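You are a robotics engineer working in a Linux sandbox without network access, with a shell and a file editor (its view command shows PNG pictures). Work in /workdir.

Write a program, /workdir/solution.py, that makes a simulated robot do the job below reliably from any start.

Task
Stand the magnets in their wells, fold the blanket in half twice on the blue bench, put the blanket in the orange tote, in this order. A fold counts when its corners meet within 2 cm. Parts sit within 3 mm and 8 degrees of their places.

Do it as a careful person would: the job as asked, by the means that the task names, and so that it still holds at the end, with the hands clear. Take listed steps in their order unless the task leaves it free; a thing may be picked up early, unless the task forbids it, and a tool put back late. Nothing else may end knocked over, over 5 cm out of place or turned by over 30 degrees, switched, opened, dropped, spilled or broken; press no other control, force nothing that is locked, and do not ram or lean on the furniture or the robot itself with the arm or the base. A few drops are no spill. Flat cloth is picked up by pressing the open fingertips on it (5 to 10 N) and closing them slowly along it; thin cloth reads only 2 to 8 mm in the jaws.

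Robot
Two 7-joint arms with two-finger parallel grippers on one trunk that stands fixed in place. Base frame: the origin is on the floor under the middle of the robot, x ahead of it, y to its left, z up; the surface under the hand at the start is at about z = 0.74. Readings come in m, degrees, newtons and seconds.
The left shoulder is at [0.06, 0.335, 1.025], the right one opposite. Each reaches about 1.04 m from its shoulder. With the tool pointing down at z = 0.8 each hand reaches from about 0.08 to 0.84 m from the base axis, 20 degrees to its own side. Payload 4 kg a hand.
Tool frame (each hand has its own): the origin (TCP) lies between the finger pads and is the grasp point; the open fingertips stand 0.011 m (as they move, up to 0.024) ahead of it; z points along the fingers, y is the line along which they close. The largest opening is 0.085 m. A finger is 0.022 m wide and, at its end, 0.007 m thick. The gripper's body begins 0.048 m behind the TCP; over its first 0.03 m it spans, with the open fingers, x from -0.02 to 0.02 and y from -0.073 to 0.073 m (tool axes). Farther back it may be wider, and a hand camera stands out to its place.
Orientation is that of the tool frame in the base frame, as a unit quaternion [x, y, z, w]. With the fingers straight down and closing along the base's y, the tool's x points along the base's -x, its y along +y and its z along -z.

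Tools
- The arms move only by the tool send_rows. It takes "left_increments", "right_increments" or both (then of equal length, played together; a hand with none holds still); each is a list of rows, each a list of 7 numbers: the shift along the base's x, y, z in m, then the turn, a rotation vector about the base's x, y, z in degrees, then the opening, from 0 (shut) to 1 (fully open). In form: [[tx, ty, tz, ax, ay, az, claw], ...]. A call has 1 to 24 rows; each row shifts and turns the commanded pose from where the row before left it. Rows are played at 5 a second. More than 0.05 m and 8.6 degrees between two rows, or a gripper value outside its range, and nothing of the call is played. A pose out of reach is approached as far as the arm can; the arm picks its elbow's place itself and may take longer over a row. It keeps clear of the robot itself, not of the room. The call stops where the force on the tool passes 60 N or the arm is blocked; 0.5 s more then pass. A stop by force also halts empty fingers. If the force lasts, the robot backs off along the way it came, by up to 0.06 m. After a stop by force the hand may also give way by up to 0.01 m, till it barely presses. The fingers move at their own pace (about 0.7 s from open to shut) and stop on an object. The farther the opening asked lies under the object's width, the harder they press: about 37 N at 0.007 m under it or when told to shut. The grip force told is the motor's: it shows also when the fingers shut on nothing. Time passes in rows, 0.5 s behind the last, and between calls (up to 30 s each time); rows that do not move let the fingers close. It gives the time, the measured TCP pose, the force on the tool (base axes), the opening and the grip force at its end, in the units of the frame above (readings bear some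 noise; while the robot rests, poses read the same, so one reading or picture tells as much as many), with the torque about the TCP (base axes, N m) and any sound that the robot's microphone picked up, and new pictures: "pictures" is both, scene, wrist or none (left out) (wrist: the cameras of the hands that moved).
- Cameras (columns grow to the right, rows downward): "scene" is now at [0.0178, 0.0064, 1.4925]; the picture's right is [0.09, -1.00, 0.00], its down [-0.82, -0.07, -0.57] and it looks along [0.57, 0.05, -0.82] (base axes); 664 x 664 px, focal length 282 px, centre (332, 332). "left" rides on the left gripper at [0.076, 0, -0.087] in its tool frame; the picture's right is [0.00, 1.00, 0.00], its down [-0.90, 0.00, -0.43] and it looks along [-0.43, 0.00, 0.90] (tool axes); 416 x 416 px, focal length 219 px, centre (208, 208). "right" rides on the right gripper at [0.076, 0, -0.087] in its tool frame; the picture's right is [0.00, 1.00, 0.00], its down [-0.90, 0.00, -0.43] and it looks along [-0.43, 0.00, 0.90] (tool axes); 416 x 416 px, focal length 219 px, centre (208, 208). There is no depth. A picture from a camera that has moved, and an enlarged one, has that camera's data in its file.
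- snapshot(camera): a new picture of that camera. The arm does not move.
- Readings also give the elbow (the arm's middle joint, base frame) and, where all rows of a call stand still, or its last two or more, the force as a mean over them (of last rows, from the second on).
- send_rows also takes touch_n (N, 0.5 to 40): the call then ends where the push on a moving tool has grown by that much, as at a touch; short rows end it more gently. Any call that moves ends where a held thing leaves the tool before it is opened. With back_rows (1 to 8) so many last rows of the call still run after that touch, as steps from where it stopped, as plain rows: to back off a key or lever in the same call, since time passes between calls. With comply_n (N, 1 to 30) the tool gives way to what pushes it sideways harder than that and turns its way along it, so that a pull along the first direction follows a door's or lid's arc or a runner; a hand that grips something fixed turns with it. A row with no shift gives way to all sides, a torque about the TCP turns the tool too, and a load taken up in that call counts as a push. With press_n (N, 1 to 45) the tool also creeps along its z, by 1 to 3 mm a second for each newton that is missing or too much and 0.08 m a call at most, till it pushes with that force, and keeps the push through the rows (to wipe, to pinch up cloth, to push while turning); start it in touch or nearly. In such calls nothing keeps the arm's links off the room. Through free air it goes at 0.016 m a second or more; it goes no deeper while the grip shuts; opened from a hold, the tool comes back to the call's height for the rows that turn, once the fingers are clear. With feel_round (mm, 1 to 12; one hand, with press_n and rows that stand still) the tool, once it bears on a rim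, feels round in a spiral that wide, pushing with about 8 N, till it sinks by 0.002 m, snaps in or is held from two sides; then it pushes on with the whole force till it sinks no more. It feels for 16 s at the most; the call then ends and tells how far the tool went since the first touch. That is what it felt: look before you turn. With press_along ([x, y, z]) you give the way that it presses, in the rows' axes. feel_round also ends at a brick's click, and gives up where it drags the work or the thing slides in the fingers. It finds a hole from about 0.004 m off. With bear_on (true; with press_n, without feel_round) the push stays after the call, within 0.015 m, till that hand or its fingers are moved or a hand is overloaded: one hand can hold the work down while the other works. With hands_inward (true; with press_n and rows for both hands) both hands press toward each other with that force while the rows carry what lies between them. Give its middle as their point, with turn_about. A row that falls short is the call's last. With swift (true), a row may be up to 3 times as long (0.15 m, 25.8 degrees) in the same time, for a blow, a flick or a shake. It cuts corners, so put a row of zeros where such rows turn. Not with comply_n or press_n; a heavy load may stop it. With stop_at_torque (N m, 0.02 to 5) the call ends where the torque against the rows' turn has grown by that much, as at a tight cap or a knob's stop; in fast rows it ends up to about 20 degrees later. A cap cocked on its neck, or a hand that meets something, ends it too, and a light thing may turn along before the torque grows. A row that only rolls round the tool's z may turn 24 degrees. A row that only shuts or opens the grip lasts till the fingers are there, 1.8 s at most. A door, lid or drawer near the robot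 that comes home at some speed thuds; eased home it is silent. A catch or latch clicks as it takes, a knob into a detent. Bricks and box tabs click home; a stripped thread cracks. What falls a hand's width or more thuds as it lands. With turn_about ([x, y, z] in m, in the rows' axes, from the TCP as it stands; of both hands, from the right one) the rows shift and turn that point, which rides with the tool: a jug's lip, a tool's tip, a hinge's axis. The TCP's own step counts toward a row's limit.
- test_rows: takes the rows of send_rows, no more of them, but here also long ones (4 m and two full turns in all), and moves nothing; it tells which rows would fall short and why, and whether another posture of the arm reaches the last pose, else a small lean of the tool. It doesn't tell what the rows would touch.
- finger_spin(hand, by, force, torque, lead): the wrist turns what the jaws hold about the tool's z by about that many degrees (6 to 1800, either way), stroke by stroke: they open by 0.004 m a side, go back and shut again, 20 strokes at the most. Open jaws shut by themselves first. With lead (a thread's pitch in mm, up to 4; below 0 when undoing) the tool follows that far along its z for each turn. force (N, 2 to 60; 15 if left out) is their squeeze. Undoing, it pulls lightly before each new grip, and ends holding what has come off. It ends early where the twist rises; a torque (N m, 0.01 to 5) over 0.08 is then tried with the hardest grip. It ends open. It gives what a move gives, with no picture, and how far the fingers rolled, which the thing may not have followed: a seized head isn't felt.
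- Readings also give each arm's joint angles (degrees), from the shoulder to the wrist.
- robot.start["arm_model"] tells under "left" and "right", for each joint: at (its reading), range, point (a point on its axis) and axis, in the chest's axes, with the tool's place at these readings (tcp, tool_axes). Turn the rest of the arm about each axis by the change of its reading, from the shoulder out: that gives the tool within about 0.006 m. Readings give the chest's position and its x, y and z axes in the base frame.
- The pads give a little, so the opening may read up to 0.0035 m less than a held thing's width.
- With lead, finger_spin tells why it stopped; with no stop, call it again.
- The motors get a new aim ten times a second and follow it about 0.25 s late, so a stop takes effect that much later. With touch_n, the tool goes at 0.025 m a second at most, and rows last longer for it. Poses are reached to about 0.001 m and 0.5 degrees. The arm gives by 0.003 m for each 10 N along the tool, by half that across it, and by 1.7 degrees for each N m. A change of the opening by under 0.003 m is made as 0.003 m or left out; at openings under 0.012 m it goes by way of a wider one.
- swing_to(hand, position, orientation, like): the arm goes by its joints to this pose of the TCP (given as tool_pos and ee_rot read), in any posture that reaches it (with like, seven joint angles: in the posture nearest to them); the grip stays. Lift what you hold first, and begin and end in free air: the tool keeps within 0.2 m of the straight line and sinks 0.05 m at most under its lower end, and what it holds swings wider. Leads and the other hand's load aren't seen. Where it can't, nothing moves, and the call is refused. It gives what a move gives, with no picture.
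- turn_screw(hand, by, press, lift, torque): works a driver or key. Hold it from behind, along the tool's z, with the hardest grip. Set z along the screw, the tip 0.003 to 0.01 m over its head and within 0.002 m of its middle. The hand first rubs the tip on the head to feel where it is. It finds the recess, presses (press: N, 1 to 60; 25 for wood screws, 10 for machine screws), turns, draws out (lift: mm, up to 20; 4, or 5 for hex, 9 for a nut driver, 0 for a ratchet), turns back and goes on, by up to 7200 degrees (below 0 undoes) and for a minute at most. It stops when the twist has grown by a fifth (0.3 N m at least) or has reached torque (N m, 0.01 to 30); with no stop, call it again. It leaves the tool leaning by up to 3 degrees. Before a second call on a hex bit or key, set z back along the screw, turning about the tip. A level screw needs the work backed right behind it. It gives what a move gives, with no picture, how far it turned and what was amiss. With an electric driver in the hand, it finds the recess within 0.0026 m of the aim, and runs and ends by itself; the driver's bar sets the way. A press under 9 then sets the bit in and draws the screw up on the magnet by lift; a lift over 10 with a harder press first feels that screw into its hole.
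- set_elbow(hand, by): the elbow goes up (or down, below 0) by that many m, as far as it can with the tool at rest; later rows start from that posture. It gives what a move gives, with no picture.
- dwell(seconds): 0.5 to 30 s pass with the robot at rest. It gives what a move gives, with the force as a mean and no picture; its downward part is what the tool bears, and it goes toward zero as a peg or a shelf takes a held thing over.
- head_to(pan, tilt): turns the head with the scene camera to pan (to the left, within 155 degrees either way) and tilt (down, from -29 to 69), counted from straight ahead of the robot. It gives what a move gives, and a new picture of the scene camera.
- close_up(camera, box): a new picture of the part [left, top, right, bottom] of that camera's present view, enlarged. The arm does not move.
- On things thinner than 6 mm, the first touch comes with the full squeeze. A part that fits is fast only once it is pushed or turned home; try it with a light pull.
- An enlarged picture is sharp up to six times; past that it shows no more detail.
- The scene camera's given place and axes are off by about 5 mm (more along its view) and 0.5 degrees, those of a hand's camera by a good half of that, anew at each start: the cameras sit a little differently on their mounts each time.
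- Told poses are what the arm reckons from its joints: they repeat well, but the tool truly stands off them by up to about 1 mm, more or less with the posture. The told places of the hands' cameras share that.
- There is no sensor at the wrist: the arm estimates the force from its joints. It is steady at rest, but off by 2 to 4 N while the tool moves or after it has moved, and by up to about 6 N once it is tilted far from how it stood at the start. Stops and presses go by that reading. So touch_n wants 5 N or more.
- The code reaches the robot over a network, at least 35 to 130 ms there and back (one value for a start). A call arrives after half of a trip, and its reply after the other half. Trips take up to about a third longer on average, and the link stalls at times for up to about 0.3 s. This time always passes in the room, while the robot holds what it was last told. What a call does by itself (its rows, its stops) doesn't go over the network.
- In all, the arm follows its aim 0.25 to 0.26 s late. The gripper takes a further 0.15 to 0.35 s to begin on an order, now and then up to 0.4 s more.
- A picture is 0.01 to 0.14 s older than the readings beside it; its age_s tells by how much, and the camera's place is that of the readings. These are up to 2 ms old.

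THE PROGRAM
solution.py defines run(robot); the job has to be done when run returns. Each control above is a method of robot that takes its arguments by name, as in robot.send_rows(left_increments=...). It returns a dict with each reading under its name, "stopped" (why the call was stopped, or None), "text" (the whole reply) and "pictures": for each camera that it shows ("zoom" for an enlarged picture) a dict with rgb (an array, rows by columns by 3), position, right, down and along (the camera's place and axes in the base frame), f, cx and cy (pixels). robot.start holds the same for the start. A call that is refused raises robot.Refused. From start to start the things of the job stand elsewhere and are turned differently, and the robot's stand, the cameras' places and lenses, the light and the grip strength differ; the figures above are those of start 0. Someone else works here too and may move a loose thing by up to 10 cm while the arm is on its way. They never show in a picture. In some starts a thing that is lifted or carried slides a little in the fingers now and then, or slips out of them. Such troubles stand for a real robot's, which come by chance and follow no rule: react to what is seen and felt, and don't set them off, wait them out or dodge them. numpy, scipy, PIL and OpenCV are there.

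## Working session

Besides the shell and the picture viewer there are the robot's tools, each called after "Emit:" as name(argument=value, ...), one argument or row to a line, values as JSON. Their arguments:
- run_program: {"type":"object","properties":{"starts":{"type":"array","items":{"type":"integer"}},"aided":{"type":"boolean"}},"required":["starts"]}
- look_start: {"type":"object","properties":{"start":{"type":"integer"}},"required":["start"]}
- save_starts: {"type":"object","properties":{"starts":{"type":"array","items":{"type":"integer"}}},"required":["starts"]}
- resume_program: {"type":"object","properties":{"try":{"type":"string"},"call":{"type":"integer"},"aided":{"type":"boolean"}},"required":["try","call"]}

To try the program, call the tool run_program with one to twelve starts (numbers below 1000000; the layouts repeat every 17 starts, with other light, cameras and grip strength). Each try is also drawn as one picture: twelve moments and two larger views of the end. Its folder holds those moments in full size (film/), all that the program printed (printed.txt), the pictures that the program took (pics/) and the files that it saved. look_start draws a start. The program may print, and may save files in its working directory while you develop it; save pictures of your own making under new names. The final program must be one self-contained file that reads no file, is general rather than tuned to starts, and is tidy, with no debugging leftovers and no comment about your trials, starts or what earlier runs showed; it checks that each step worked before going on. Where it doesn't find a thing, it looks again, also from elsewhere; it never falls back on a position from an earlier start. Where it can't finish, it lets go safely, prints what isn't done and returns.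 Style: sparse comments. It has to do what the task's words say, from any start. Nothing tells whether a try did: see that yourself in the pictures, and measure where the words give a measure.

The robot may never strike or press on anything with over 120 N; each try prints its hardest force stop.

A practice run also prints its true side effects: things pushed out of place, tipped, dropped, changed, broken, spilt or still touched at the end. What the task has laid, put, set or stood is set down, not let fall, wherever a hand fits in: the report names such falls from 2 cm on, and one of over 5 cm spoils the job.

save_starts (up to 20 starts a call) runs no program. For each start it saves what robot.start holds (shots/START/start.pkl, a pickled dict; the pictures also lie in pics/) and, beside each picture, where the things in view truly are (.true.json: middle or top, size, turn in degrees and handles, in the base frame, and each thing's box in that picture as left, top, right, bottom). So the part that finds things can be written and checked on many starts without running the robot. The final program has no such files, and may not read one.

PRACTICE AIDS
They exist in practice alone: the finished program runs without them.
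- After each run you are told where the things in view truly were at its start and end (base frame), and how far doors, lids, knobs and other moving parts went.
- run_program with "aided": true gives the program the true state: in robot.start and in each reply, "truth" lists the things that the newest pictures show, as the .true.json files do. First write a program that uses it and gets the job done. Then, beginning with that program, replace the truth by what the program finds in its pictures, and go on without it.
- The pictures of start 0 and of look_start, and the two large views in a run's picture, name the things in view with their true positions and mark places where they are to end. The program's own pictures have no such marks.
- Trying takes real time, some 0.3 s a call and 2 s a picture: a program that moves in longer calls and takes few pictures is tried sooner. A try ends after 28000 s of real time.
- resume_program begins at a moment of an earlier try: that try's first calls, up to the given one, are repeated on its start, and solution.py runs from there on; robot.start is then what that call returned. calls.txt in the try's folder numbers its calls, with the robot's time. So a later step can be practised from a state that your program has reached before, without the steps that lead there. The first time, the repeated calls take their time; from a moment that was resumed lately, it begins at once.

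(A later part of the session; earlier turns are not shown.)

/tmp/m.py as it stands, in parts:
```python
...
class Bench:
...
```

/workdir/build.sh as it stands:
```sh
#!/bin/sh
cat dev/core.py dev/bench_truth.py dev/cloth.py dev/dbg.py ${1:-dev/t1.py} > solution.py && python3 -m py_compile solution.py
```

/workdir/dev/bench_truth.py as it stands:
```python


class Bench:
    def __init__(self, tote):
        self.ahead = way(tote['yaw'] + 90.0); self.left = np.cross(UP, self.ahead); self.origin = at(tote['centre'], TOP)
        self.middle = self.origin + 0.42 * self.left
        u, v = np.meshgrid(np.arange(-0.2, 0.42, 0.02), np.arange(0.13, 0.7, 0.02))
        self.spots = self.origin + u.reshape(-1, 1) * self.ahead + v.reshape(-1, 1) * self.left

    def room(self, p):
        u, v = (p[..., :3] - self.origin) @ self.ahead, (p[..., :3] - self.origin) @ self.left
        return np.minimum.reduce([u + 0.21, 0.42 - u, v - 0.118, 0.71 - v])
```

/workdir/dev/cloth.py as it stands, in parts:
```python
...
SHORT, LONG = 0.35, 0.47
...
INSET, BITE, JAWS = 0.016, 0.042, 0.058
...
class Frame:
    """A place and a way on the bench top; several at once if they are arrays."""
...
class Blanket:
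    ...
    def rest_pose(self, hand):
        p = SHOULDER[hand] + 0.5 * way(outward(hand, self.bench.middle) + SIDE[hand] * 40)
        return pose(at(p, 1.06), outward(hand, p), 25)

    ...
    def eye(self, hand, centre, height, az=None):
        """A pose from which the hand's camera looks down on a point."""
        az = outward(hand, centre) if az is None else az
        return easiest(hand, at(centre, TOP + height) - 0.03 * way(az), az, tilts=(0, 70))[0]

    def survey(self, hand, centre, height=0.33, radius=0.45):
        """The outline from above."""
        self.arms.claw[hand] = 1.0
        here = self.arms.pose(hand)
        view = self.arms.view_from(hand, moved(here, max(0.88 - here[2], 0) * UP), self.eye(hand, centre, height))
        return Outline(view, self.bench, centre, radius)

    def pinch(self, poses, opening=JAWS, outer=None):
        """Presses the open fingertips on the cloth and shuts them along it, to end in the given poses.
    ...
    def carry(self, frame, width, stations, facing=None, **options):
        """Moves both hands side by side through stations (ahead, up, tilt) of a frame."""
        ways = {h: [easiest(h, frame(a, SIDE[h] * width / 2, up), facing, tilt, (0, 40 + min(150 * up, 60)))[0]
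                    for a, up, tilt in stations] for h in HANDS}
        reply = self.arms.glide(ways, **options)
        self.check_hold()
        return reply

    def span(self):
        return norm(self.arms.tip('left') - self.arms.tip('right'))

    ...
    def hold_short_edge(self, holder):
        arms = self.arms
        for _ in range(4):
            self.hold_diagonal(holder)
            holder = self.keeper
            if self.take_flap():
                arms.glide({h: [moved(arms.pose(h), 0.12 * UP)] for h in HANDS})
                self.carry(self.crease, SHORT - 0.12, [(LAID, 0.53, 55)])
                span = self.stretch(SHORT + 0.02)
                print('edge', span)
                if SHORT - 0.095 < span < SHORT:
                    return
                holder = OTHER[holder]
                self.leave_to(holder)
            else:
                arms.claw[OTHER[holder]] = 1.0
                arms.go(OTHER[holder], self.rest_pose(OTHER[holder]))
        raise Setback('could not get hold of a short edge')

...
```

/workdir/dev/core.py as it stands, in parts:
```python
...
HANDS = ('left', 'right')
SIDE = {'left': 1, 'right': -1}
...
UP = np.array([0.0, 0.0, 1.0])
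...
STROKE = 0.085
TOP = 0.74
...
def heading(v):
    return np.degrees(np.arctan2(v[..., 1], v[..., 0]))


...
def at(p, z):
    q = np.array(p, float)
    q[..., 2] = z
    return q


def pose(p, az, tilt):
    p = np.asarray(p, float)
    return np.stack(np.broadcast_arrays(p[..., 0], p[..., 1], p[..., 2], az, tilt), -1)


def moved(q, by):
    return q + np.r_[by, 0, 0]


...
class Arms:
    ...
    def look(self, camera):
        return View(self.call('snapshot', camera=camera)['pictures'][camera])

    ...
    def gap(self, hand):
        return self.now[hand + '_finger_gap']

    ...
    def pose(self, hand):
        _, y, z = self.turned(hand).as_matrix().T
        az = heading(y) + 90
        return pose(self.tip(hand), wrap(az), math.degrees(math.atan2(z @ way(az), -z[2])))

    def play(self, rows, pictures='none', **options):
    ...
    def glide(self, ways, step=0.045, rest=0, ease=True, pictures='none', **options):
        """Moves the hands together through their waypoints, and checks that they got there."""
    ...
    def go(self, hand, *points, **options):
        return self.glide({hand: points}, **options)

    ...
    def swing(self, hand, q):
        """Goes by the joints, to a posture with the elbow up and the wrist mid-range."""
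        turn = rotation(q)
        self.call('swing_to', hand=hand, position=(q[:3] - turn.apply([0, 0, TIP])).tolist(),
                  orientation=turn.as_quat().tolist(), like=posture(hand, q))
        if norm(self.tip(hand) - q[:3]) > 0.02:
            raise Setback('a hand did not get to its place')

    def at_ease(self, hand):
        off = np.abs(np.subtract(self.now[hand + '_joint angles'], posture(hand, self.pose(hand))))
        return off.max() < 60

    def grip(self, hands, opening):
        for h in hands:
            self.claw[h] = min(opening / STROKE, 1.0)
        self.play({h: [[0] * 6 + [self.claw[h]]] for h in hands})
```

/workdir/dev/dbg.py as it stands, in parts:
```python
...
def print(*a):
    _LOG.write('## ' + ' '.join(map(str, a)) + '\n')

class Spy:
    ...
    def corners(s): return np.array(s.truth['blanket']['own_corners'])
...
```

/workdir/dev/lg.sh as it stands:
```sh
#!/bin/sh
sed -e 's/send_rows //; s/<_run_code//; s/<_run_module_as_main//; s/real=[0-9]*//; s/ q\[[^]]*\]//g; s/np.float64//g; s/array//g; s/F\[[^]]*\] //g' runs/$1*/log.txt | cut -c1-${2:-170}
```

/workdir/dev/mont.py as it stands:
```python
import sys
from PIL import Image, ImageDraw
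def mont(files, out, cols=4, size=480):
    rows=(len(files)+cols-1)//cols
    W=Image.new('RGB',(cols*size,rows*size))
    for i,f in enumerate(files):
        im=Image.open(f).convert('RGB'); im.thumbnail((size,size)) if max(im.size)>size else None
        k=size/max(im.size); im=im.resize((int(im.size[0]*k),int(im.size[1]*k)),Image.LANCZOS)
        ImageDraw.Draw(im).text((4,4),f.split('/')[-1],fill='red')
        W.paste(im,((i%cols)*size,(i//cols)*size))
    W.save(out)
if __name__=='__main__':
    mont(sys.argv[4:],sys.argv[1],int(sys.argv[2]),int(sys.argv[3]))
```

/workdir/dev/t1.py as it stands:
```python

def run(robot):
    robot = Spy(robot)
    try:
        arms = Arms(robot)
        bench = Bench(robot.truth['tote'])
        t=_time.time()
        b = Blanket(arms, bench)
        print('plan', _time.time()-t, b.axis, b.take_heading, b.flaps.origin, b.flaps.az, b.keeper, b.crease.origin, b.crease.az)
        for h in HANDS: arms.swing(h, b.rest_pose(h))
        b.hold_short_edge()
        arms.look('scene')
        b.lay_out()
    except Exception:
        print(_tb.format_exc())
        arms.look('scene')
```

```bash
cd /workdir; ls runs/014_start1 runs/014_start1/pics; sh dev/lg.sh 014 230 | tail -50
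```

```text
runs/014_start1:
calls.txt
film
film.png
log.txt
pics
printed.txt
solution.py

runs/014_start1/pics:
099_scene.json
099_scene.png
100_scene.json
100_scene.png
101_left.json
101_left.png
101_right.json
101_right.png
107_left.json
107_left.png
107_right.json
107_right.png
113_left.json
113_left.png
113_right.json
113_right.png
114_left.json
114_left.png
114_right.json
114_right.png
119_left.json
119_left.png
119_right.json
119_right.png
121_right.json
121_right.png
122_scene.json
122_scene.png
[1] snapshot look t=None  scene
     c [[0.652, -0.072, 0.872], [0.594, 0.262, 0.856], [0.633, 0.209, 1.307], [0.586, -0.075, 1.301]] open 0.09 top 1.321
## [0.34  0.105 0.74 ] 0.0
[2] carry<spread<lay_out t=226.2  right+left | l [0.42  0.249 0.995] gap 0.0017 g30.3 | r [ 0.42  -0.041  0.996] gap 0.002 g4.5
     c [[0.621, -0.062, 0.741], [0.626, 0.292, 0.744], [0.454, 0.234, 0.984], [0.398, -0.041, 1.015]] open 0.48 top 1.026
## corners {'left': ([0.626, 0.291, 0.74 ]), 'right': ([ 0.622, -0.06 ,  0.74 ])} True 0.35092902264991066
[3] carry<lay_out t=229.3   | l [0.441 0.25  0.76 ] gap 0.0017 g30.8 | r [ 0.44  -0.039  0.76 ] gap 0.002 g4.7
     c [[0.619, -0.062, 0.741], [0.627, 0.293, 0.744], [0.458, 0.224, 0.742], [0.422, -0.039, 0.783]] open 0.61 top 0.791
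[4] grip<lay_out t=230.9   | l [0.441 0.25  0.76 ] gap 0.0585 g0.1 | r [ 0.44  -0.039  0.76 ] gap 0.0575 g0.1
     c [[0.619, -0.062, 0.741], [0.627, 0.293, 0.744], [0.468, 0.244, 0.751], [0.46, -0.026, 0.784]] open 0.61 top 0.785
[5] lay_out t=232.6   | l [0.441 0.249 0.86 ] gap 0.0585 g0.1 | r [ 0.441 -0.039  0.86 ] gap 0.0581 g0.0
     c [[0.619, -0.062, 0.741], [0.627, 0.293, 0.744], [0.466, 0.23, 0.742], [0.469, -0.033, 0.782]] open 0.61 top 0.782
[6] swing_to swing<lay_out t=242.9   | r [ 0.592 -0.061  0.89 ] gap 0.0575 g0.0
[7] fold_first t=244.9  right+left | l [0.596 0.291 0.84 ] gap 0.0585 g0.1 | r [ 0.592 -0.06   0.84 ] gap 0.0575 g0.1
## corners {'left': ([0.629, 0.292, 0.74 ]), 'right': ([ 0.621, -0.06 ,  0.74 ])} True 0.35195876057625586
[8] pinch<fold_first t=246.7   | l [0.612 0.279 0.748] gap 0.0585 g0.0 | r [ 0.605 -0.046  0.748] gap 0.0575 g0.0
[9] pinch<fold_first t=250.4   | l [0.613 0.251 0.745] gap 0.0048 g4.3 | r [ 0.608 -0.017  0.745] gap 0.0054 g5.1
     c [[0.623, -0.022, 0.742], [0.62, 0.253, 0.744], [0.471, 0.229, 0.742], [0.472, -0.031, 0.782]] open 0.57 top 0.783
[10] pinch<fold_first t=252.1   | l [0.611 0.251 0.763] gap 0.0024 g30.5 | r [ 0.606 -0.017  0.762] gap 0.0024 g30.7
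     c [[0.621, -0.019, 0.759], [0.618, 0.251, 0.762], [0.471, 0.229, 0.742], [0.472, -0.031, 0.782]] open 0.57 top 0.783
[11] fold_first t=253.8   | l [0.61  0.251 0.863] gap 0.0024 g31.2 | r [ 0.607 -0.017  0.863] gap 0.0024 g30.9
     c [[0.622, -0.019, 0.859], [0.617, 0.251, 0.862], [0.512, 0.23, 0.764], [0.516, -0.02, 0.813]] open 0.47 top 0.879
[12] carry<spread<fold_first t=259.1  right+left | l [0.42  0.239 1.014] gap 0.0024 g30.8 | r [ 0.419 -0.028  1.013] gap 0.0024 g31.1
     c [[0.435, -0.029, 1.014], [0.427, 0.239, 1.014], [0.606, 0.278, 0.743], [0.599, -0.066, 0.741]] open 0.47 top 1.032
## corners {'left': ([0.607, 0.279, 0.74 ]), 'right': ([ 0.602, -0.068,  0.74 ])} True 0.3464770811145996
[13] fold_first t=263.1  right+left | l [0.553 0.24  0.79 ] gap 0.0024 g30.6 | r [ 0.549 -0.029  0.79 ] gap 0.0024 g30.9
     c [[0.565, -0.029, 0.787], [0.56, 0.241, 0.789], [0.607, 0.278, 0.742], [0.598, -0.068, 0.741]] open 0.52 top 0.806
## corners {'left': ([0.607, 0.279, 0.74 ]), 'right': ([ 0.601, -0.068,  0.74 ])} True 0.34639867627937754
[14] fold_first t=265.1   | l [0.593 0.24  0.752] gap 0.0024 g31.1 | r [ 0.588 -0.028  0.751] gap 0.0024 g30.9
     c [[0.603, -0.029, 0.748], [0.6, 0.24, 0.75], [0.617, 0.278, 0.741], [0.602, -0.071, 0.741]] open 0.51 top 0.768
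[15] grip<let_go<fold_first t=266.4   | l [0.593 0.24  0.752] gap 0.0184 g0.0 | r [ 0.587 -0.028  0.751] gap 0.0184 g0.0
     c [[0.603, -0.034, 0.743], [0.6, 0.248, 0.749], [0.617, 0.278, 0.741], [0.602, -0.071, 0.741]] open 0.51 top 0.767
[16] let_go<fold_first t=269.0   | l [0.593 0.293 0.811] gap 0.0184 g0.1 | r [ 0.586 -0.082  0.811] gap 0.0184 g0.1
     c [[0.602, -0.079, 0.743], [0.608, 0.229, 0.743], [0.627, 0.258, 0.741], [0.602, -0.09, 0.741]] open 0.51 top 0.759
[17] fold_first t=269.9  right+left | l [0.577 0.279 0.84 ] gap 0.0184 g0.0 | r [ 0.57  -0.066  0.84 ] gap 0.0184 g0.0
[18] _run_code t=272.6   | l [0.533 0.495 1.06 ] gap 0.0184 g0.0
[19] view_from<survey t=275.3  right | r [0.449 0.083 0.991] gap 0.0853 g0.0
[20] snapshot look t=None  scene
```

View /workdir/start0/pics/000_scene.png

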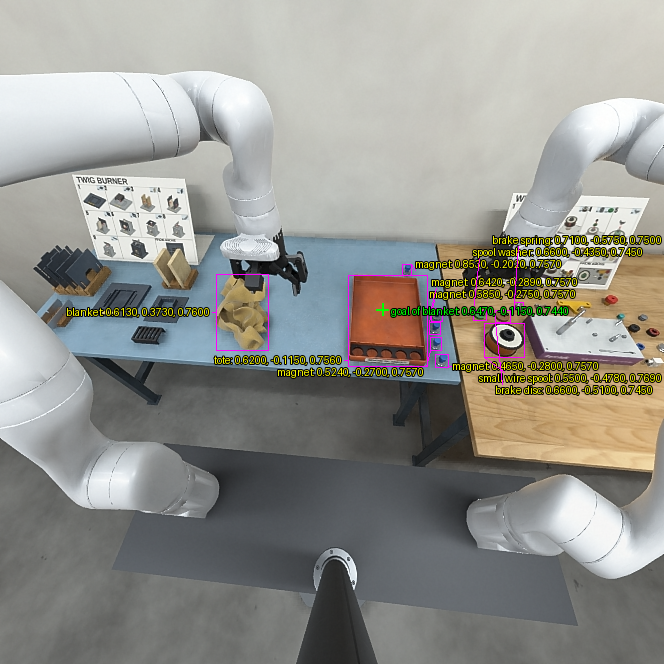

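```bash
cd /workdir; python3 dev/mont.py v/m.png 3 520 runs/014_start1/pics/114_left.png runs/014_start1/pics/114_right.png runs/014_start1/pics/119_left.png runs/014_start1/pics/119_right.png runs/014_start1/pics/121_right.png runs/014_start1/pics/122_scene.png; cat runs/014_start1/printed.txt | tail -20; cat shots/1/pics/*scene.true.json | python3 -c "
import json,sys
d=json.load(sys.stdin)
for t in (d if isinstance(d,list) else d['things']):
    if t['name'] in('blanket','tote','goal of blanket') or 'magnet' in t['name']: print(t)
"
```

```text
{'name': 'magnet', 'centre': [0.575, -0.422, 0.757], 'size': [0.032, 0.032, 0.035], 'yaw': 58.0, 'tilt': 0, 'foot_top_z': [0.74, 0.775], 'box': [400, 313, 409, 325]}
{'name': 'magnet', 'centre': [0.352, -0.42, 0.757], 'size': [0.032, 0.032, 0.035], 'yaw': 84.0, 'tilt': 0, 'foot_top_z': [0.74, 0.775], 'box': [428, 369, 440, 382]}
{'name': 'magnet', 'centre': [0.464, -0.437, 0.757], 'size': [0.032, 0.032, 0.035], 'yaw': -59.0, 'tilt': 0, 'foot_top_z': [0.74, 0.775], 'box': [417, 338, 428, 351]}
{'name': 'magnet', 'centre': [0.646, -0.451, 0.757], 'size': [0.032, 0.032, 0.035], 'yaw': -143.0, 'tilt': 0, 'foot_top_z': [0.74, 0.775], 'box': [399, 297, 409, 309]}
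{'name': 'magnet', 'centre': [0.78, -0.303, 0.757], 'size': [0.032, 0.032, 0.035], 'yaw': -150.0, 'tilt': 0, 'foot_top_z': [0.74, 0.775], 'box': [350, 279, 358, 291]}
{'name': 'blanket', 'centre': [0.621, 0.149, 0.76], 'corners': [[0.463, 0.176, 0.741], [0.467, 0.113, 0.742], [0.782, 0.126, 0.768], [0.739, 0.227, 0.748]], 'top_z': 0.817, 'own_corners': [[0.463, 0.176, 0.741], [0.582, 0.106, 0.741], [0.682, 0.225, 0.746], [0.626, 0.102, 0.741]], 'lies_open': 0.23, 'box': [204, 302, 258, 390]}
{'name': 'tote', 'centre': [0.52, -0.265, 0.756], 'size': [0.232, 0.35, 0.032], 'yaw': -90.0, 'tilt': 0, 'foot_top_z': [0.74, 0.772], 'box': [320, 294, 424, 399]}
```

View /workdir/v/m.png

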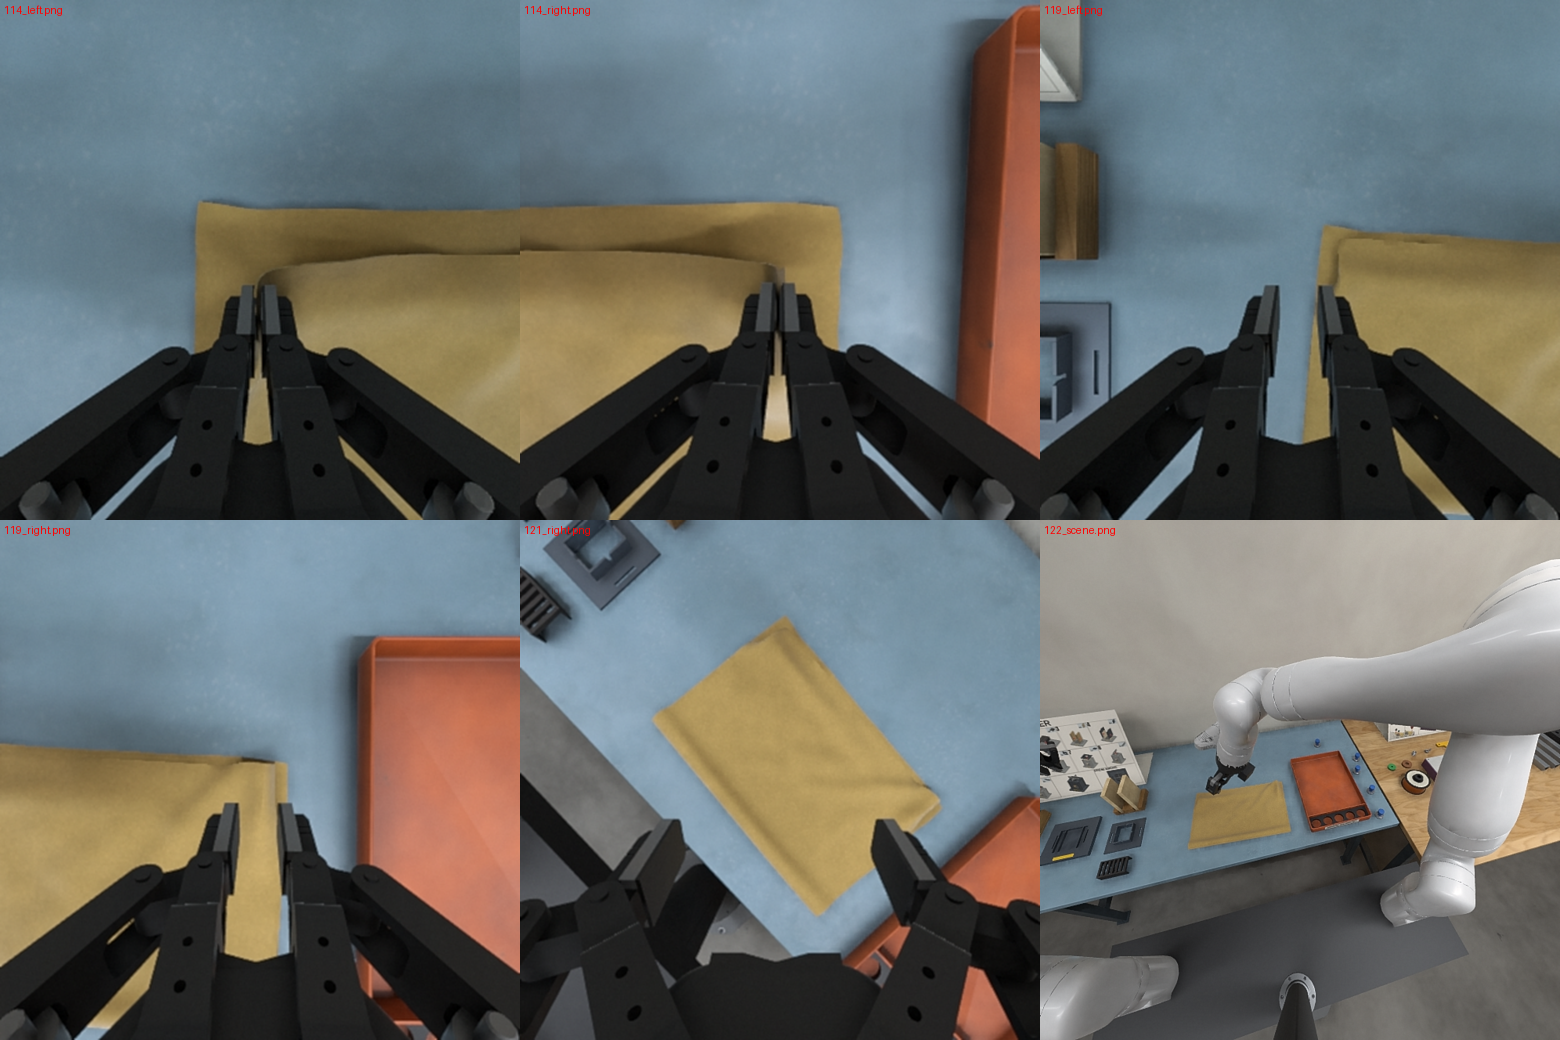

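```bash
cd /workdir; cat > dev/t3.py <<'EOF'

def hold_poses(f, width, a, up, tilts, turns):
    return {h: pose(f(a, SIDE[h] * width / 2, up), f.az + turns[h], tilts[h]) for h in HANDS}

def lift_fold(b, arms, robot, f, width, half, tilts, turns, opening, far):
    q = hold_poses(f, width, 0, 0, tilts, turns)
    for h in HANDS: arms.claw[h] = opening / STROKE
    arms.glide({h: [moved(q[h], 0.1 * UP)] for h in HANDS}, pictures='wrist')
    ok = b.pinch(q, opening)
    print('pinch', ok, [arms.gap(h) for h in HANDS])
    hang = half - opening / 2
    P = lambda a, up: hold_poses(f, width, a, up, tilts, turns)
    path = [P(0, hang + 0.04), P(far + 0.05, hang + 0.04)]
    arms.glide({h: [p[h] for p in path] for h in HANDS}, step=0.035, rest=2, pictures='both')
    path = [P(far + 0.04, hang + 0.005), P(far - 0.04, hang - 0.04), P(far - hang + 0.03, 0.04), P(far - hang - 0.01, 0.012)]
    arms.glide({h: [p[h] for p in path] for h in HANDS}, step=0.03, pictures='both')
    for h in HANDS: arms.claw[h] = 0.04 / STROKE
    arms.play({h: [[0] * 6 + [arms.claw[h]]] for h in HANDS})
    path = [P(far - hang - 0.04, 0.03), P(far - hang - 0.04, 0.14)]
    arms.glide({h: [p[h] for p in path] for h in HANDS}, step=0.03, pictures='both')

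def run(robot):
    robot = Spy(robot)
    try:
        arms = Arms(robot)
        arms.look('scene')
        bench = Bench(dict(centre=[0.52,-0.265,0.756], yaw=-90))
        b = Blanket(arms, bench)
        arms.claw = {h: 0 for h in HANDS}
        f = Frame(np.array([0.585, 0.13, TOP]), 0.0)
        width = b.span() - 0.008
        hang = LONG - 0.035; far = LONG / 2
        b.carry(f, width, [(far + 0.06, hang + 0.05, 50), (far + 0.05, hang, 50), (far - 0.04, hang - 0.05, 45), (far - 0.18, hang - 0.18, 35), (far - hang + 0.02, 0.04, 25), (far - hang - 0.01, 0.015, 25)], f.az, step=0.035, pictures='both')
        arms.grip(HANDS, JAWS)
        arms.glide({h: [moved(arms.pose(h), 0.03 * UP - 0.03 * f.ahead), moved(arms.pose(h), 0.12 * UP - 0.03 * f.ahead)] for h in HANDS}, pictures='both')
        c = robot.corners()
        print(c)
        farc = c[np.argsort(-c[:, 0])[:2]]; farc = farc[np.argsort(-farc[:, 1])]
        e = Frame(at(farc.mean(0), TOP), heading(farc[0] - farc[1]) - 90)
        f = Frame(e(-LONG / 2), e.az)
        turns = {'left': -90, 'right': 90}
        for h in HANDS:
            if not arms.at_ease(h): arms.swing(h, b.eye(h, f(0, SIDE[h] * 0.15), 0.15, f.az))
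        lift_fold(b, arms, robot, f, SHORT - 0.05, LONG / 2, {'left': 20, 'right': 20}, turns, 0.07, 0.05)
        arms.go('left', b.rest_pose('left'))
        b.survey('right', f(-0.05), 0.25)
    except Exception:
        print(_tb.format_exc())
        arms.look('scene')
EOF
./build.sh dev/t3.py
```

```text
(no output)
```

Emit:
resume_program(
  try="007_start1",
  call=73,
  aided=true,
)

```text
start 1: the program ran to its end; ended at 233 s after 6 calls; force stops 0; side effects: none; picture: runs/015_start1/film.png
truly, at the start (base frame, m): magnet middle [0.575, -0.422, 0.757], turned 58.0 degrees; magnet middle [0.352, -0.42, 0.757], turned 84.0 degrees; magnet middle [0.464, -0.437, 0.757], turned -59.0 degrees; magnet middle [0.646, -0.451, 0.757], turned -143.0 degrees; magnet middle [0.78, -0.303, 0.757], turned -150.0 degrees; blanket middle [0.621, 0.149, 0.76], its own corners [[0.463, 0.176, 0.741], [0.582, 0.106, 0.741], [0.682, 0.225, 0.746], [0.626, 0.102, 0.741]], 23% lying open; blue bench top [0.625, 0.234, 0.74], turned 90.0 degrees; orange tote top [0.548, -0.265, 0.744], turned -90.0 degrees; spool washer middle [0.56, -0.585, 0.745], turned -90.0 degrees; small wire spool middle [0.45, -0.628, 0.769], turned -90.0 degrees; tote middle [0.52, -0.265, 0.756], turned -90.0 degrees; brake disc middle [0.56, -0.66, 0.745], turned -90.0 degrees; brake spring middle [0.61, -0.725, 0.75], turned -90.0 degrees; wing nut middle [0.61, -0.795, 0.75], turned -90.0 degrees
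truly, at the end (base frame, m): magnet middle [0.575, -0.422, 0.757], turned 58.0 degrees; magnet middle [0.352, -0.42, 0.757], turned 84.0 degrees; magnet middle [0.464, -0.437, 0.757], turned -59.0 degrees; magnet middle [0.646, -0.451, 0.757], turned -143.0 degrees; magnet middle [0.78, -0.303, 0.757], turned -150.0 degrees; blanket middle [0.541, 0.157, 0.742], its own corners [[0.787, 0.009, 0.741], [0.745, 0.362, 0.749], [0.404, 0.289, 0.755], [0.35, 0.015, 0.748]], 88% lying open; blue bench top [0.625, 0.234, 0.74], turned 90.0 degrees; orange tote top [0.548, -0.265, 0.744], turned -90.0 degrees; fire grate middle [0.38, 0.5, 0.752], turned 0.0 degrees; flue top middle [0.5, 0.497, 0.75], turned -90.0 degrees; tote middle [0.52, -0.265, 0.756], turned -90.0 degrees; liner comb middle [0.64, 0.5, 0.752], turned -90.0 degrees; burner foot plate middle [0.525, 0.675, 0.746], turned -90.0 degrees
```

```bash
cd /workdir; sh dev/lg.sh 015 200; ls runs/015_start1/pics/*.png
```

```text
[1] snapshot look t=None  scene
     c [[0.652, -0.072, 0.872], [0.594, 0.262, 0.856], [0.633, 0.209, 1.307], [0.586, -0.075, 1.301]] open 0.09 top 1.321
[2] carry t=226.1   | l [0.544 0.275 0.907] gap 0.0017 g30.3 | r [ 0.545 -0.016  0.907] gap 0.002 g4.5
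     c [[0.837, -0.037, 0.741], [0.841, 0.288, 0.744], [0.577, 0.258, 0.895], [0.524, -0.016, 0.929]] open 0.65 top 0.939
[3] carry t=229.8  scene+right+left | l [0.375 0.275 0.755] gap 0.0017 g30.7 | r [ 0.376 -0.016  0.755] gap 0.002 g4.5
     c [[0.787, 0.009, 0.741], [0.745, 0.362, 0.749], [0.405, 0.256, 0.75], [0.358, -0.016, 0.779]] open 0.86 top 0.787
[4] grip t=231.4   | l [0.375 0.275 0.755] gap 0.0585 g0.0 | r [ 0.376 -0.016  0.755] gap 0.0575 g0.1
     c [[0.787, 0.009, 0.741], [0.745, 0.362, 0.749], [0.404, 0.29, 0.755], [0.368, 0.001, 0.798]] open 0.86 top 0.798
[5] _run_code t=232.7  scene+right+left | l [0.344 0.275 0.808] gap 0.0585 g0.0 | r [ 0.351 -0.016  0.79 ] gap 0.0575 g0.0
     > right hand out of reach, approached as far as the arm can: row 3 (row 3: the arm would meet the robot's body; short by 0.019 m and 0.0 degrees)
     c [[0.787, 0.009, 0.741], [0.745, 0.362, 0.749], [0.404, 0.289, 0.755], [0.35, 0.015, 0.748]] open 0.88 top 0.773
## Traceback (most recent call last):
  File "solution.py", line 808, in run
    arms.glide({h: [moved(arms.pose(h), 0.03 * UP - 0.03 * f.ahead), moved(arms.pose(h), 0.12 * UP - 0.03 * f.ahead)] for h in HANDS}, pictures='both')
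    ~~~~~~~~~~^^^^^^^^^^^^^^^^^^^^^^^^^^^^^^^^^^^^^^^^^^^^^^^^^^^^^^^^^^^^^^^^^^^^^^^^^^^^^^^^^^^^^^^^^^^^^^^^^^^^^^^^^^^^^^^^^^^^^^^^^^^^^^^^^^^^^^^^^
  File "solution.py", line 280, in glide
    raise Setback('a hand did not get to its place')
<run_path>.Setback: a hand did not get to its place

[6] snapshot look t=None  scene
runs/015_start1/pics/099_scene.png
runs/015_start1/pics/100_scene.png
runs/015_start1/pics/102_left.png
runs/015_start1/pics/102_right.png
runs/015_start1/pics/102_scene.png
runs/015_start1/pics/104_left.png
runs/015_start1/pics/104_right.png
runs/015_start1/pics/104_scene.png
runs/015_start1/pics/105_scene.png
```

```bash
cd /workdir; p=runs/015_start1/pics; python3 dev/mont.py v/m.png 3 520 $p/102_scene.png $p/102_left.png $p/102_right.png $p/104_scene.png $p/104_left.png $p/104_right.png; tail -12 runs/015_start1/calls.txt; grep -o 'q\[[^]]*\]' runs/015_start1/log.txt; ls runs/015_start1/film
```

```text
68 212.0 s send_rows
69 212.9 s send_rows
70 214.7 s send_rows
71 218.0 s send_rows
72 219.9 s send_rows
73 219.9 s snapshot
74 220.0 s snapshot
75 226.1 s send_rows
76 229.8 s send_rows
77 231.4 s send_rows
78 232.7 s send_rows
79 232.8 s snapshot
q[ 36  20  35 113 -19  31  10]
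q[  90   72  104  103  102  -69 -163]
q[ 27  32  22 130 -30  22  21]
q[  99  116  130  124   80 -112 -169]
q[ 27  32  22 130 -30  22  21]
q[  99  116  130  124   80 -112 -169]
q[ 35  22  31 133 -22  30  14]
q[  98  114  138  126   87 -117 -167]
00_220s.png
01_220s.png
02_220s.png
03_220s.png
04_220s.png
05_230s.png
06_230s.png
07_233s.png
08_233s.png
09_233s.png
10_233s.png
11_233s.png
```

View /workdir/v/m.png

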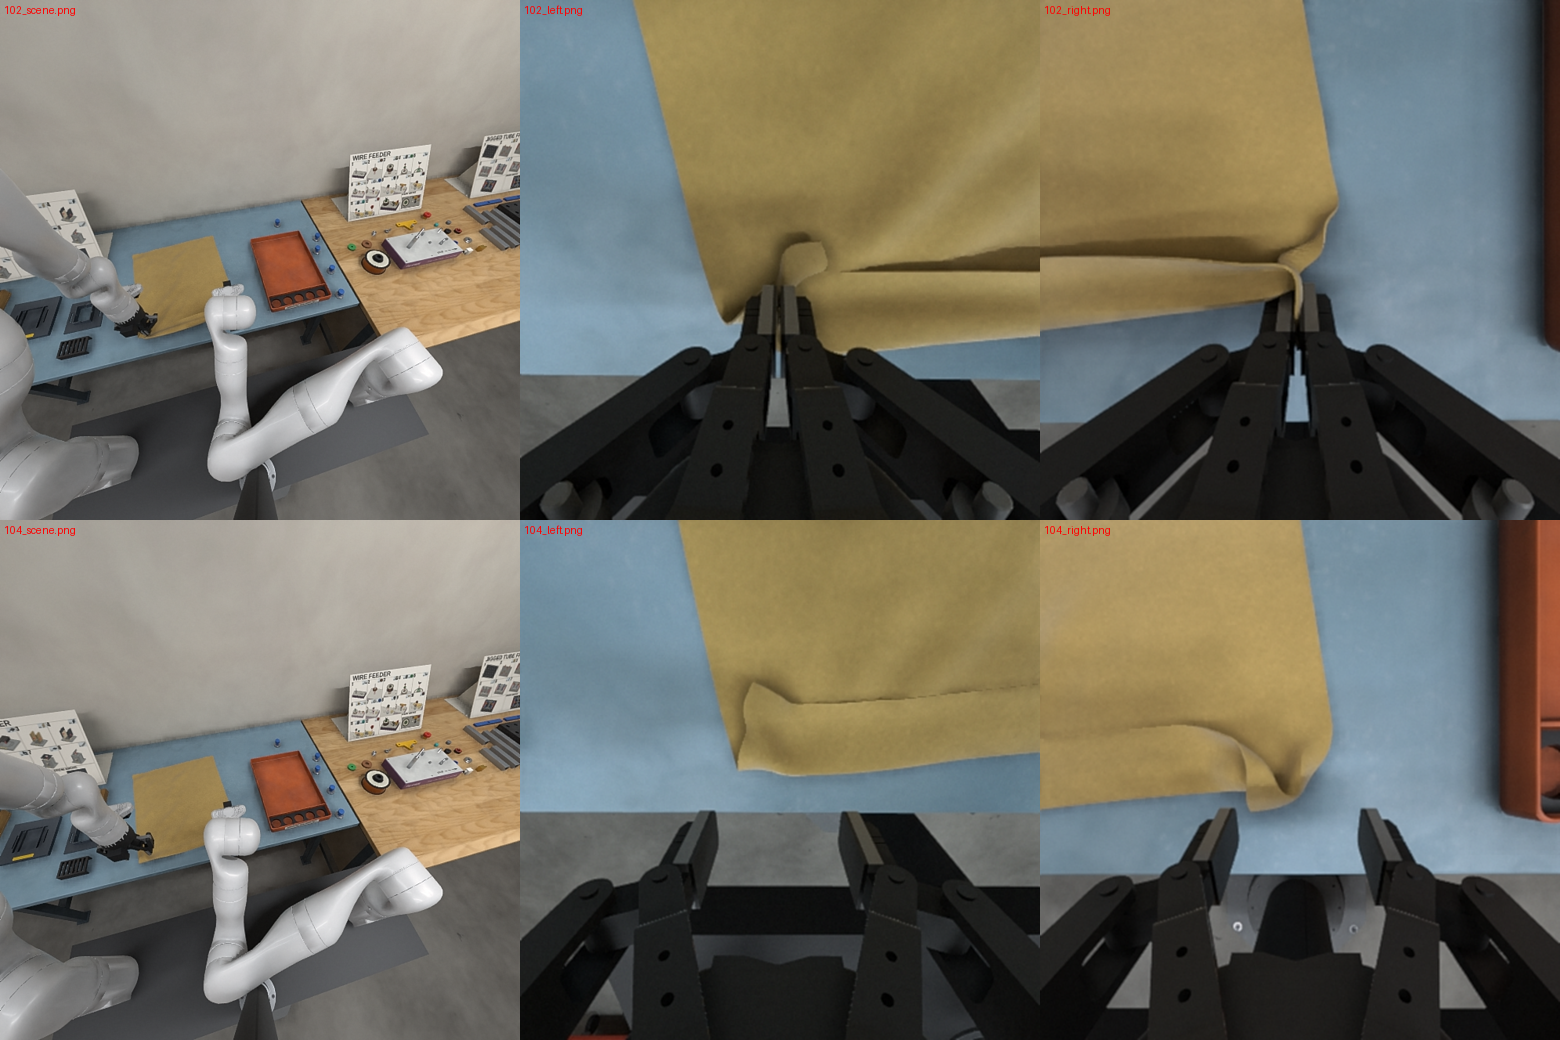

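```bash
cd /workdir; python3 - <<'EOF'
s=open('dev/t3.py').read()
s=s.replace("np.array([0.585, 0.13, TOP])","np.array([0.62, 0.11, TOP])")
s=s.replace("[moved(arms.pose(h), 0.03 * UP - 0.03 * f.ahead), moved(arms.pose(h), 0.12 * UP - 0.03 * f.ahead)] for h in HANDS}, pictures='both')","[moved(arms.pose(h), 0.12 * UP)] for h in HANDS})")
s=s.replace(", f.az, step=0.035, pictures='both')",", f.az, step=0.035)")
open('dev/t3.py','w').write(s)
EOF
./build.sh dev/t3.py
```

```text
(no output)
```

Emit:
resume_program(
  try="007_start1",
  call=73,
  aided=true,
)

```text
start 1: the program ran to its end; ended at 232 s after 6 calls; force stops 0; side effects: none; picture: runs/016_start1/film.png
truly, at the start (base frame, m): magnet middle [0.575, -0.422, 0.757], turned 58.0 degrees; magnet middle [0.352, -0.42, 0.757], turned 84.0 degrees; magnet middle [0.464, -0.437, 0.757], turned -59.0 degrees; magnet middle [0.646, -0.451, 0.757], turned -143.0 degrees; magnet middle [0.78, -0.303, 0.757], turned -150.0 degrees; blanket middle [0.621, 0.149, 0.76], its own corners [[0.463, 0.176, 0.741], [0.582, 0.106, 0.741], [0.682, 0.225, 0.746], [0.626, 0.102, 0.741]], 23% lying open; blue bench top [0.625, 0.234, 0.74], turned 90.0 degrees; orange tote top [0.548, -0.265, 0.744], turned -90.0 degrees; spool washer middle [0.56, -0.585, 0.745], turned -90.0 degrees; small wire spool middle [0.45, -0.628, 0.769], turned -90.0 degrees; tote middle [0.52, -0.265, 0.756], turned -90.0 degrees; brake disc middle [0.56, -0.66, 0.745], turned -90.0 degrees; brake spring middle [0.61, -0.725, 0.75], turned -90.0 degrees; wing nut middle [0.61, -0.795, 0.75], turned -90.0 degrees
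truly, at the end (base frame, m): magnet middle [0.575, -0.422, 0.757], turned 58.0 degrees; magnet middle [0.352, -0.42, 0.757], turned 84.0 degrees; magnet middle [0.464, -0.437, 0.757], turned -59.0 degrees; magnet middle [0.646, -0.451, 0.757], turned -143.0 degrees; magnet middle [0.78, -0.303, 0.757], turned -150.0 degrees; blanket middle [0.576, 0.135, 0.742], its own corners [[0.82, -0.014, 0.741], [0.782, 0.34, 0.744], [0.44, 0.269, 0.755], [0.383, -0.012, 0.767]], 87% lying open; blue bench top [0.625, 0.234, 0.74], turned 90.0 degrees; orange tote top [0.548, -0.265, 0.744], turned -90.0 degrees; tote middle [0.52, -0.265, 0.756], turned -90.0 degrees; fire grate middle [0.38, 0.5, 0.752], turned 0.0 degrees; flue top middle [0.5, 0.497, 0.75], turned -90.0 degrees; firebrick liner middle [0.64, 0.474, 0.803], turned -90.0 degrees; liner comb middle [0.64, 0.5, 0.752], turned -90.0 degrees; firebrick liner middle [0.64, 0.526, 0.803], turned -90.0 degrees; burner foot plate middle [0.525, 0.675, 0.746], turned -90.0 degrees
```

```bash
cd /workdir; sh dev/lg.sh 016 200; ls runs/016_start1/pics/*.png | xargs -n1 basename | tr '\n' ' '
```

```text
[1] snapshot look t=None  scene
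     c [[0.652, -0.073, 0.872], [0.594, 0.262, 0.856], [0.633, 0.209, 1.307], [0.586, -0.075, 1.301]] open 0.09 top 1.321
[2] carry t=225.5   | l [0.603 0.254 0.929] gap 0.0017 g30.3 | r [ 0.603 -0.036  0.93 ] gap 0.002 g4.5
     c [[0.865, -0.061, 0.741], [0.874, 0.293, 0.744], [0.637, 0.238, 0.919], [0.582, -0.036, 0.95]] open 0.61 top 0.961
[3] carry t=228.7   | l [0.411 0.254 0.755] gap 0.0017 g30.7 | r [ 0.41  -0.037  0.756] gap 0.002 g4.5
     c [[0.819, -0.014, 0.741], [0.782, 0.34, 0.744], [0.441, 0.235, 0.75], [0.392, -0.036, 0.779]] open 0.86 top 0.788
[4] grip t=230.2   | l [0.41  0.254 0.755] gap 0.0585 g0.1 | r [ 0.411 -0.037  0.756] gap 0.0575 g0.1
     c [[0.82, -0.014, 0.741], [0.782, 0.34, 0.744], [0.44, 0.269, 0.755], [0.404, -0.018, 0.799]] open 0.86 top 0.799
[5] _run_code t=232.1   | l [0.41  0.254 0.815] gap 0.0585 g0.1 | r [ 0.411 -0.037  0.794] gap 0.0575 g0.0
     > right hand out of reach, approached as far as the arm can: row 3 (row 3: the arm would meet the robot's body; short by 0.022 m and 0.0 degrees)
     c [[0.82, -0.014, 0.741], [0.782, 0.34, 0.744], [0.44, 0.269, 0.755], [0.383, -0.012, 0.769]] open 0.87 top 0.783
## Traceback (most recent call last):
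  File "solution.py", line 808, in run
    arms.glide({h: [moved(arms.pose(h), 0.12 * UP)] for h in HANDS})
    ~~~~~~~~~~^^^^^^^^^^^^^^^^^^^^^^^^^^^^^^^^^^^^^^^^^^^^^^^^^^^^^^
  File "solution.py", line 280, in glide
    raise Setback('a hand did not get to its place')
<run_path>.Setback: a hand did not get to its place

[6] snapshot look t=None  scene
     c [[0.82, -0.014, 0.741], [0.782, 0.34, 0.744], [0.44, 0.269, 0.755], [0.383, -0.012, 0.767]] open 0.87 top 0.783
099_scene.png 100_scene.png 106_scene.png 
```

```bash
cd /workdir; python3 - <<'EOF'
s=open('dev/t3.py').read()
s=s.replace("[moved(arms.pose(h), 0.12 * UP)] for h in HANDS})","[moved(arms.pose(h), 0.025 * UP), moved(arms.pose(h), 0.12 * UP + 0.14 * f.ahead)] for h in HANDS})")
open('dev/t3.py','w').write(s)
EOF
./build.sh dev/t3.py
```

```text
(no output)
```

Emit:
resume_program(
  try="007_start1",
  call=73,
  aided=true,
)

```text
start 1: the program ran to its end; ended at 279 s after 16 calls; force stops 0; side effects: none; picture: runs/017_start1/film.png
truly, at the start (base frame, m): magnet middle [0.575, -0.422, 0.757], turned 58.0 degrees; magnet middle [0.352, -0.42, 0.757], turned 84.0 degrees; magnet middle [0.464, -0.437, 0.757], turned -59.0 degrees; magnet middle [0.646, -0.451, 0.757], turned -143.0 degrees; magnet middle [0.78, -0.303, 0.757], turned -150.0 degrees; blanket middle [0.621, 0.149, 0.76], its own corners [[0.463, 0.176, 0.741], [0.582, 0.106, 0.741], [0.682, 0.225, 0.746], [0.626, 0.102, 0.741]], 23% lying open; blue bench top [0.625, 0.234, 0.74], turned 90.0 degrees; orange tote top [0.548, -0.265, 0.744], turned -90.0 degrees; spool washer middle [0.56, -0.585, 0.745], turned -90.0 degrees; small wire spool middle [0.45, -0.628, 0.769], turned -90.0 degrees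; tote middle [0.52, -0.265, 0.756], turned -90.0 degrees; brake disc middle [0.56, -0.66, 0.745], turned -90.0 degrees; brake spring middle [0.61, -0.725, 0.75], turned -90.0 degrees; wing nut middle [0.61, -0.795, 0.75], turned -90.0 degrees
truly, at the end (base frame, m): magnet middle [0.575, -0.422, 0.757], turned 58.0 degrees; magnet middle [0.352, -0.42, 0.757], turned 84.0 degrees; magnet middle [0.464, -0.437, 0.757], turned -59.0 degrees; magnet middle [0.646, -0.451, 0.757], turned -143.0 degrees; magnet middle [0.78, -0.303, 0.757], turned -150.0 degrees; blanket middle [0.506, 0.134, 0.743], its own corners [[0.646, -0.024, 0.743], [0.589, 0.326, 0.741], [0.559, 0.313, 0.741], [0.642, -0.025, 0.741]], 50% lying open; blue bench top [0.625, 0.234, 0.74], turned 90.0 degrees; orange tote top [0.548, -0.265, 0.744], turned -90.0 degrees; firebrick liner middle [0.64, 0.474, 0.803], turned -90.0 degrees; firebrick liner middle [0.64, 0.526, 0.803], turned -90.0 degrees; flue top middle [0.5, 0.497, 0.75], turned -90.0 degrees; liner comb middle [0.64, 0.5, 0.752], turned -90.0 degrees; fire grate middle [0.38, 0.5, 0.752], turned 0.0 degrees; burner foot plate middle [0.525, 0.675, 0.746], turned -90.0 degrees; leaflet middle [0.823, 0.675, 0.873], turned -90.0 degrees
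```

```bash
cd /workdir; sh dev/lg.sh 017 200 | tail -n +9; ls runs/017_start1/pics/*.png | xargs -n1 basename | tr '\n' ' '
```

```text
[5] _run_code t=232.9   | l [0.551 0.255 0.875] gap 0.0585 g0.1 | r [ 0.551 -0.037  0.876] gap 0.0581 g0.0
     c [[0.82, -0.014, 0.741], [0.782, 0.34, 0.744], [0.44, 0.269, 0.755], [0.393, -0.016, 0.784]] open 0.87 top 0.785
## [[ 0.82  -0.014  0.741]
 [ 0.782  0.34   0.744]
 [ 0.44   0.269  0.755]
 [ 0.393 -0.016  0.784]]
[6] swing_to swing t=243.7   | r [ 0.554 -0.015  0.89 ] gap 0.0575 g0.0
[7] lift_fold t=247.4  right+left | l [0.551 0.287 0.84 ] gap 0.0704 g0.1 | r [ 0.584 -0.011  0.84 ] gap 0.07 g0.1
[8] pinch<lift_fold t=249.2   | l [0.551 0.287 0.749] gap 0.0704 g0.0 | r [ 0.583 -0.011  0.748] gap 0.0697 g0.1
[9] pinch<lift_fold t=259.9   | l [0.553 0.287 0.745] gap 0.0061 g4.9 | r [ 0.584 -0.011  0.745] gap 0.0024 g31.3
     c [[0.806, -0.012, 0.741], [0.757, 0.342, 0.744], [0.468, 0.284, 0.755], [0.4, -0.004, 0.768]] open 0.8 top 0.782
[10] pinch<lift_fold t=261.6   | l [0.55  0.287 0.765] gap 0.0024 g30.4 | r [ 0.583 -0.011  0.765] gap 0.0024 g30.2
     c [[0.802, -0.009, 0.741], [0.745, 0.344, 0.744], [0.468, 0.282, 0.754], [0.399, -0.003, 0.767]] open 0.78 top 0.782
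## pinch True [0.0024, 0.0024]
[11] lift_fold t=265.1  scene+right+left | l [0.651 0.297 0.98 ] gap 0.0024 g30.3 | r [ 0.683 -0.     0.979] gap 0.0024 g30.9
     c [[0.682, -0.023, 0.754], [0.647, 0.329, 0.767], [0.635, 0.321, 0.763], [0.679, -0.026, 0.758]] open 0.09 top 0.995
[12] lift_fold t=268.7  scene+right+left | l [0.392 0.27  0.753] gap 0.0024 g31.1 | r [ 0.424 -0.028  0.753] gap 0.0024 g31.3
     c [[0.646, -0.024, 0.743], [0.588, 0.326, 0.741], [0.559, 0.313, 0.741], [0.642, -0.025, 0.741]] open 0.48 top 0.768
[13] lift_fold t=270.1   | l [0.392 0.27  0.752] gap 0.0405 g0.0 | r [ 0.424 -0.028  0.753] gap 0.0405 g0.3
     c [[0.646, -0.024, 0.743], [0.589, 0.326, 0.741], [0.559, 0.313, 0.741], [0.642, -0.025, 0.741]] open 0.49 top 0.762
[14] lift_fold t=272.2  scene+right+left | l [0.363 0.267 0.88 ] gap 0.0405 g0.1 | r [ 0.395 -0.032  0.881] gap 0.0405 g0.0
[15] _run_code t=276.3   | l [0.534 0.494 1.06 ] gap 0.0405 g0.0
[16] view_from<survey t=278.9  right | r [0.496 0.112 0.989] gap 0.0847 g0.1
099_scene.png 100_scene.png 107_left.png 107_right.png 113_left.png 113_right.png 113_scene.png 114_left.png 114_right.png 114_scene.png 116_left.png 116_right.png 116_scene.png 118_right.png 
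```

```bash
cd /workdir; p=runs/017_start1/pics; python3 dev/mont.py v/m.png 4 416 $p/107_left.png $p/107_right.png $p/113_left.png $p/113_right.png $p/113_scene.png $p/114_left.png $p/114_right.png $p/114_scene.png $p/116_left.png $p/116_right.png $p/116_scene.png $p/118_right.png; grep -A3 '^\[9\]' runs/017_start1/log.txt | cut -c1-400
```

```text
[9] send_rows pinch<lift_fold<_run_code t=259.9 real=104  | l [0.553 0.287 0.745] F[1.6, 0.4, 6.8] gap 0.0061 g4.9 q[-13  46  -7  99 -25  38 112] | r [ 0.584 -0.011  0.745] F[-1.1, 0.6, 9.2] gap 0.0024 g31.3 q[  8  57 -24  77   2  42  74]
     c [[0.806, -0.012, 0.741], [0.757, 0.342, 0.744], [0.468, 0.284, 0.755], [0.4, -0.004, 0.768]] open 0.8 top 0.782
[10] send_rows pinch<lift_fold<_run_code t=261.6 real=111  | l [0.55  0.287 0.765] F[0.9, -0.5, -1.6] gap 0.0024 g30.4 q[-12  44  -6  98 -24  41 111] | r [ 0.583 -0.011  0.765] F[-1.3, -1.0, -1.1] gap 0.0024 g30.2 q[  8  56 -25  77   1  45  74]
     c [[0.802, -0.009, 0.741], [0.745, 0.344, 0.744], [0.468, 0.282, 0.754], [0.399, -0.003, 0.767]] open 0.78 top 0.782
```

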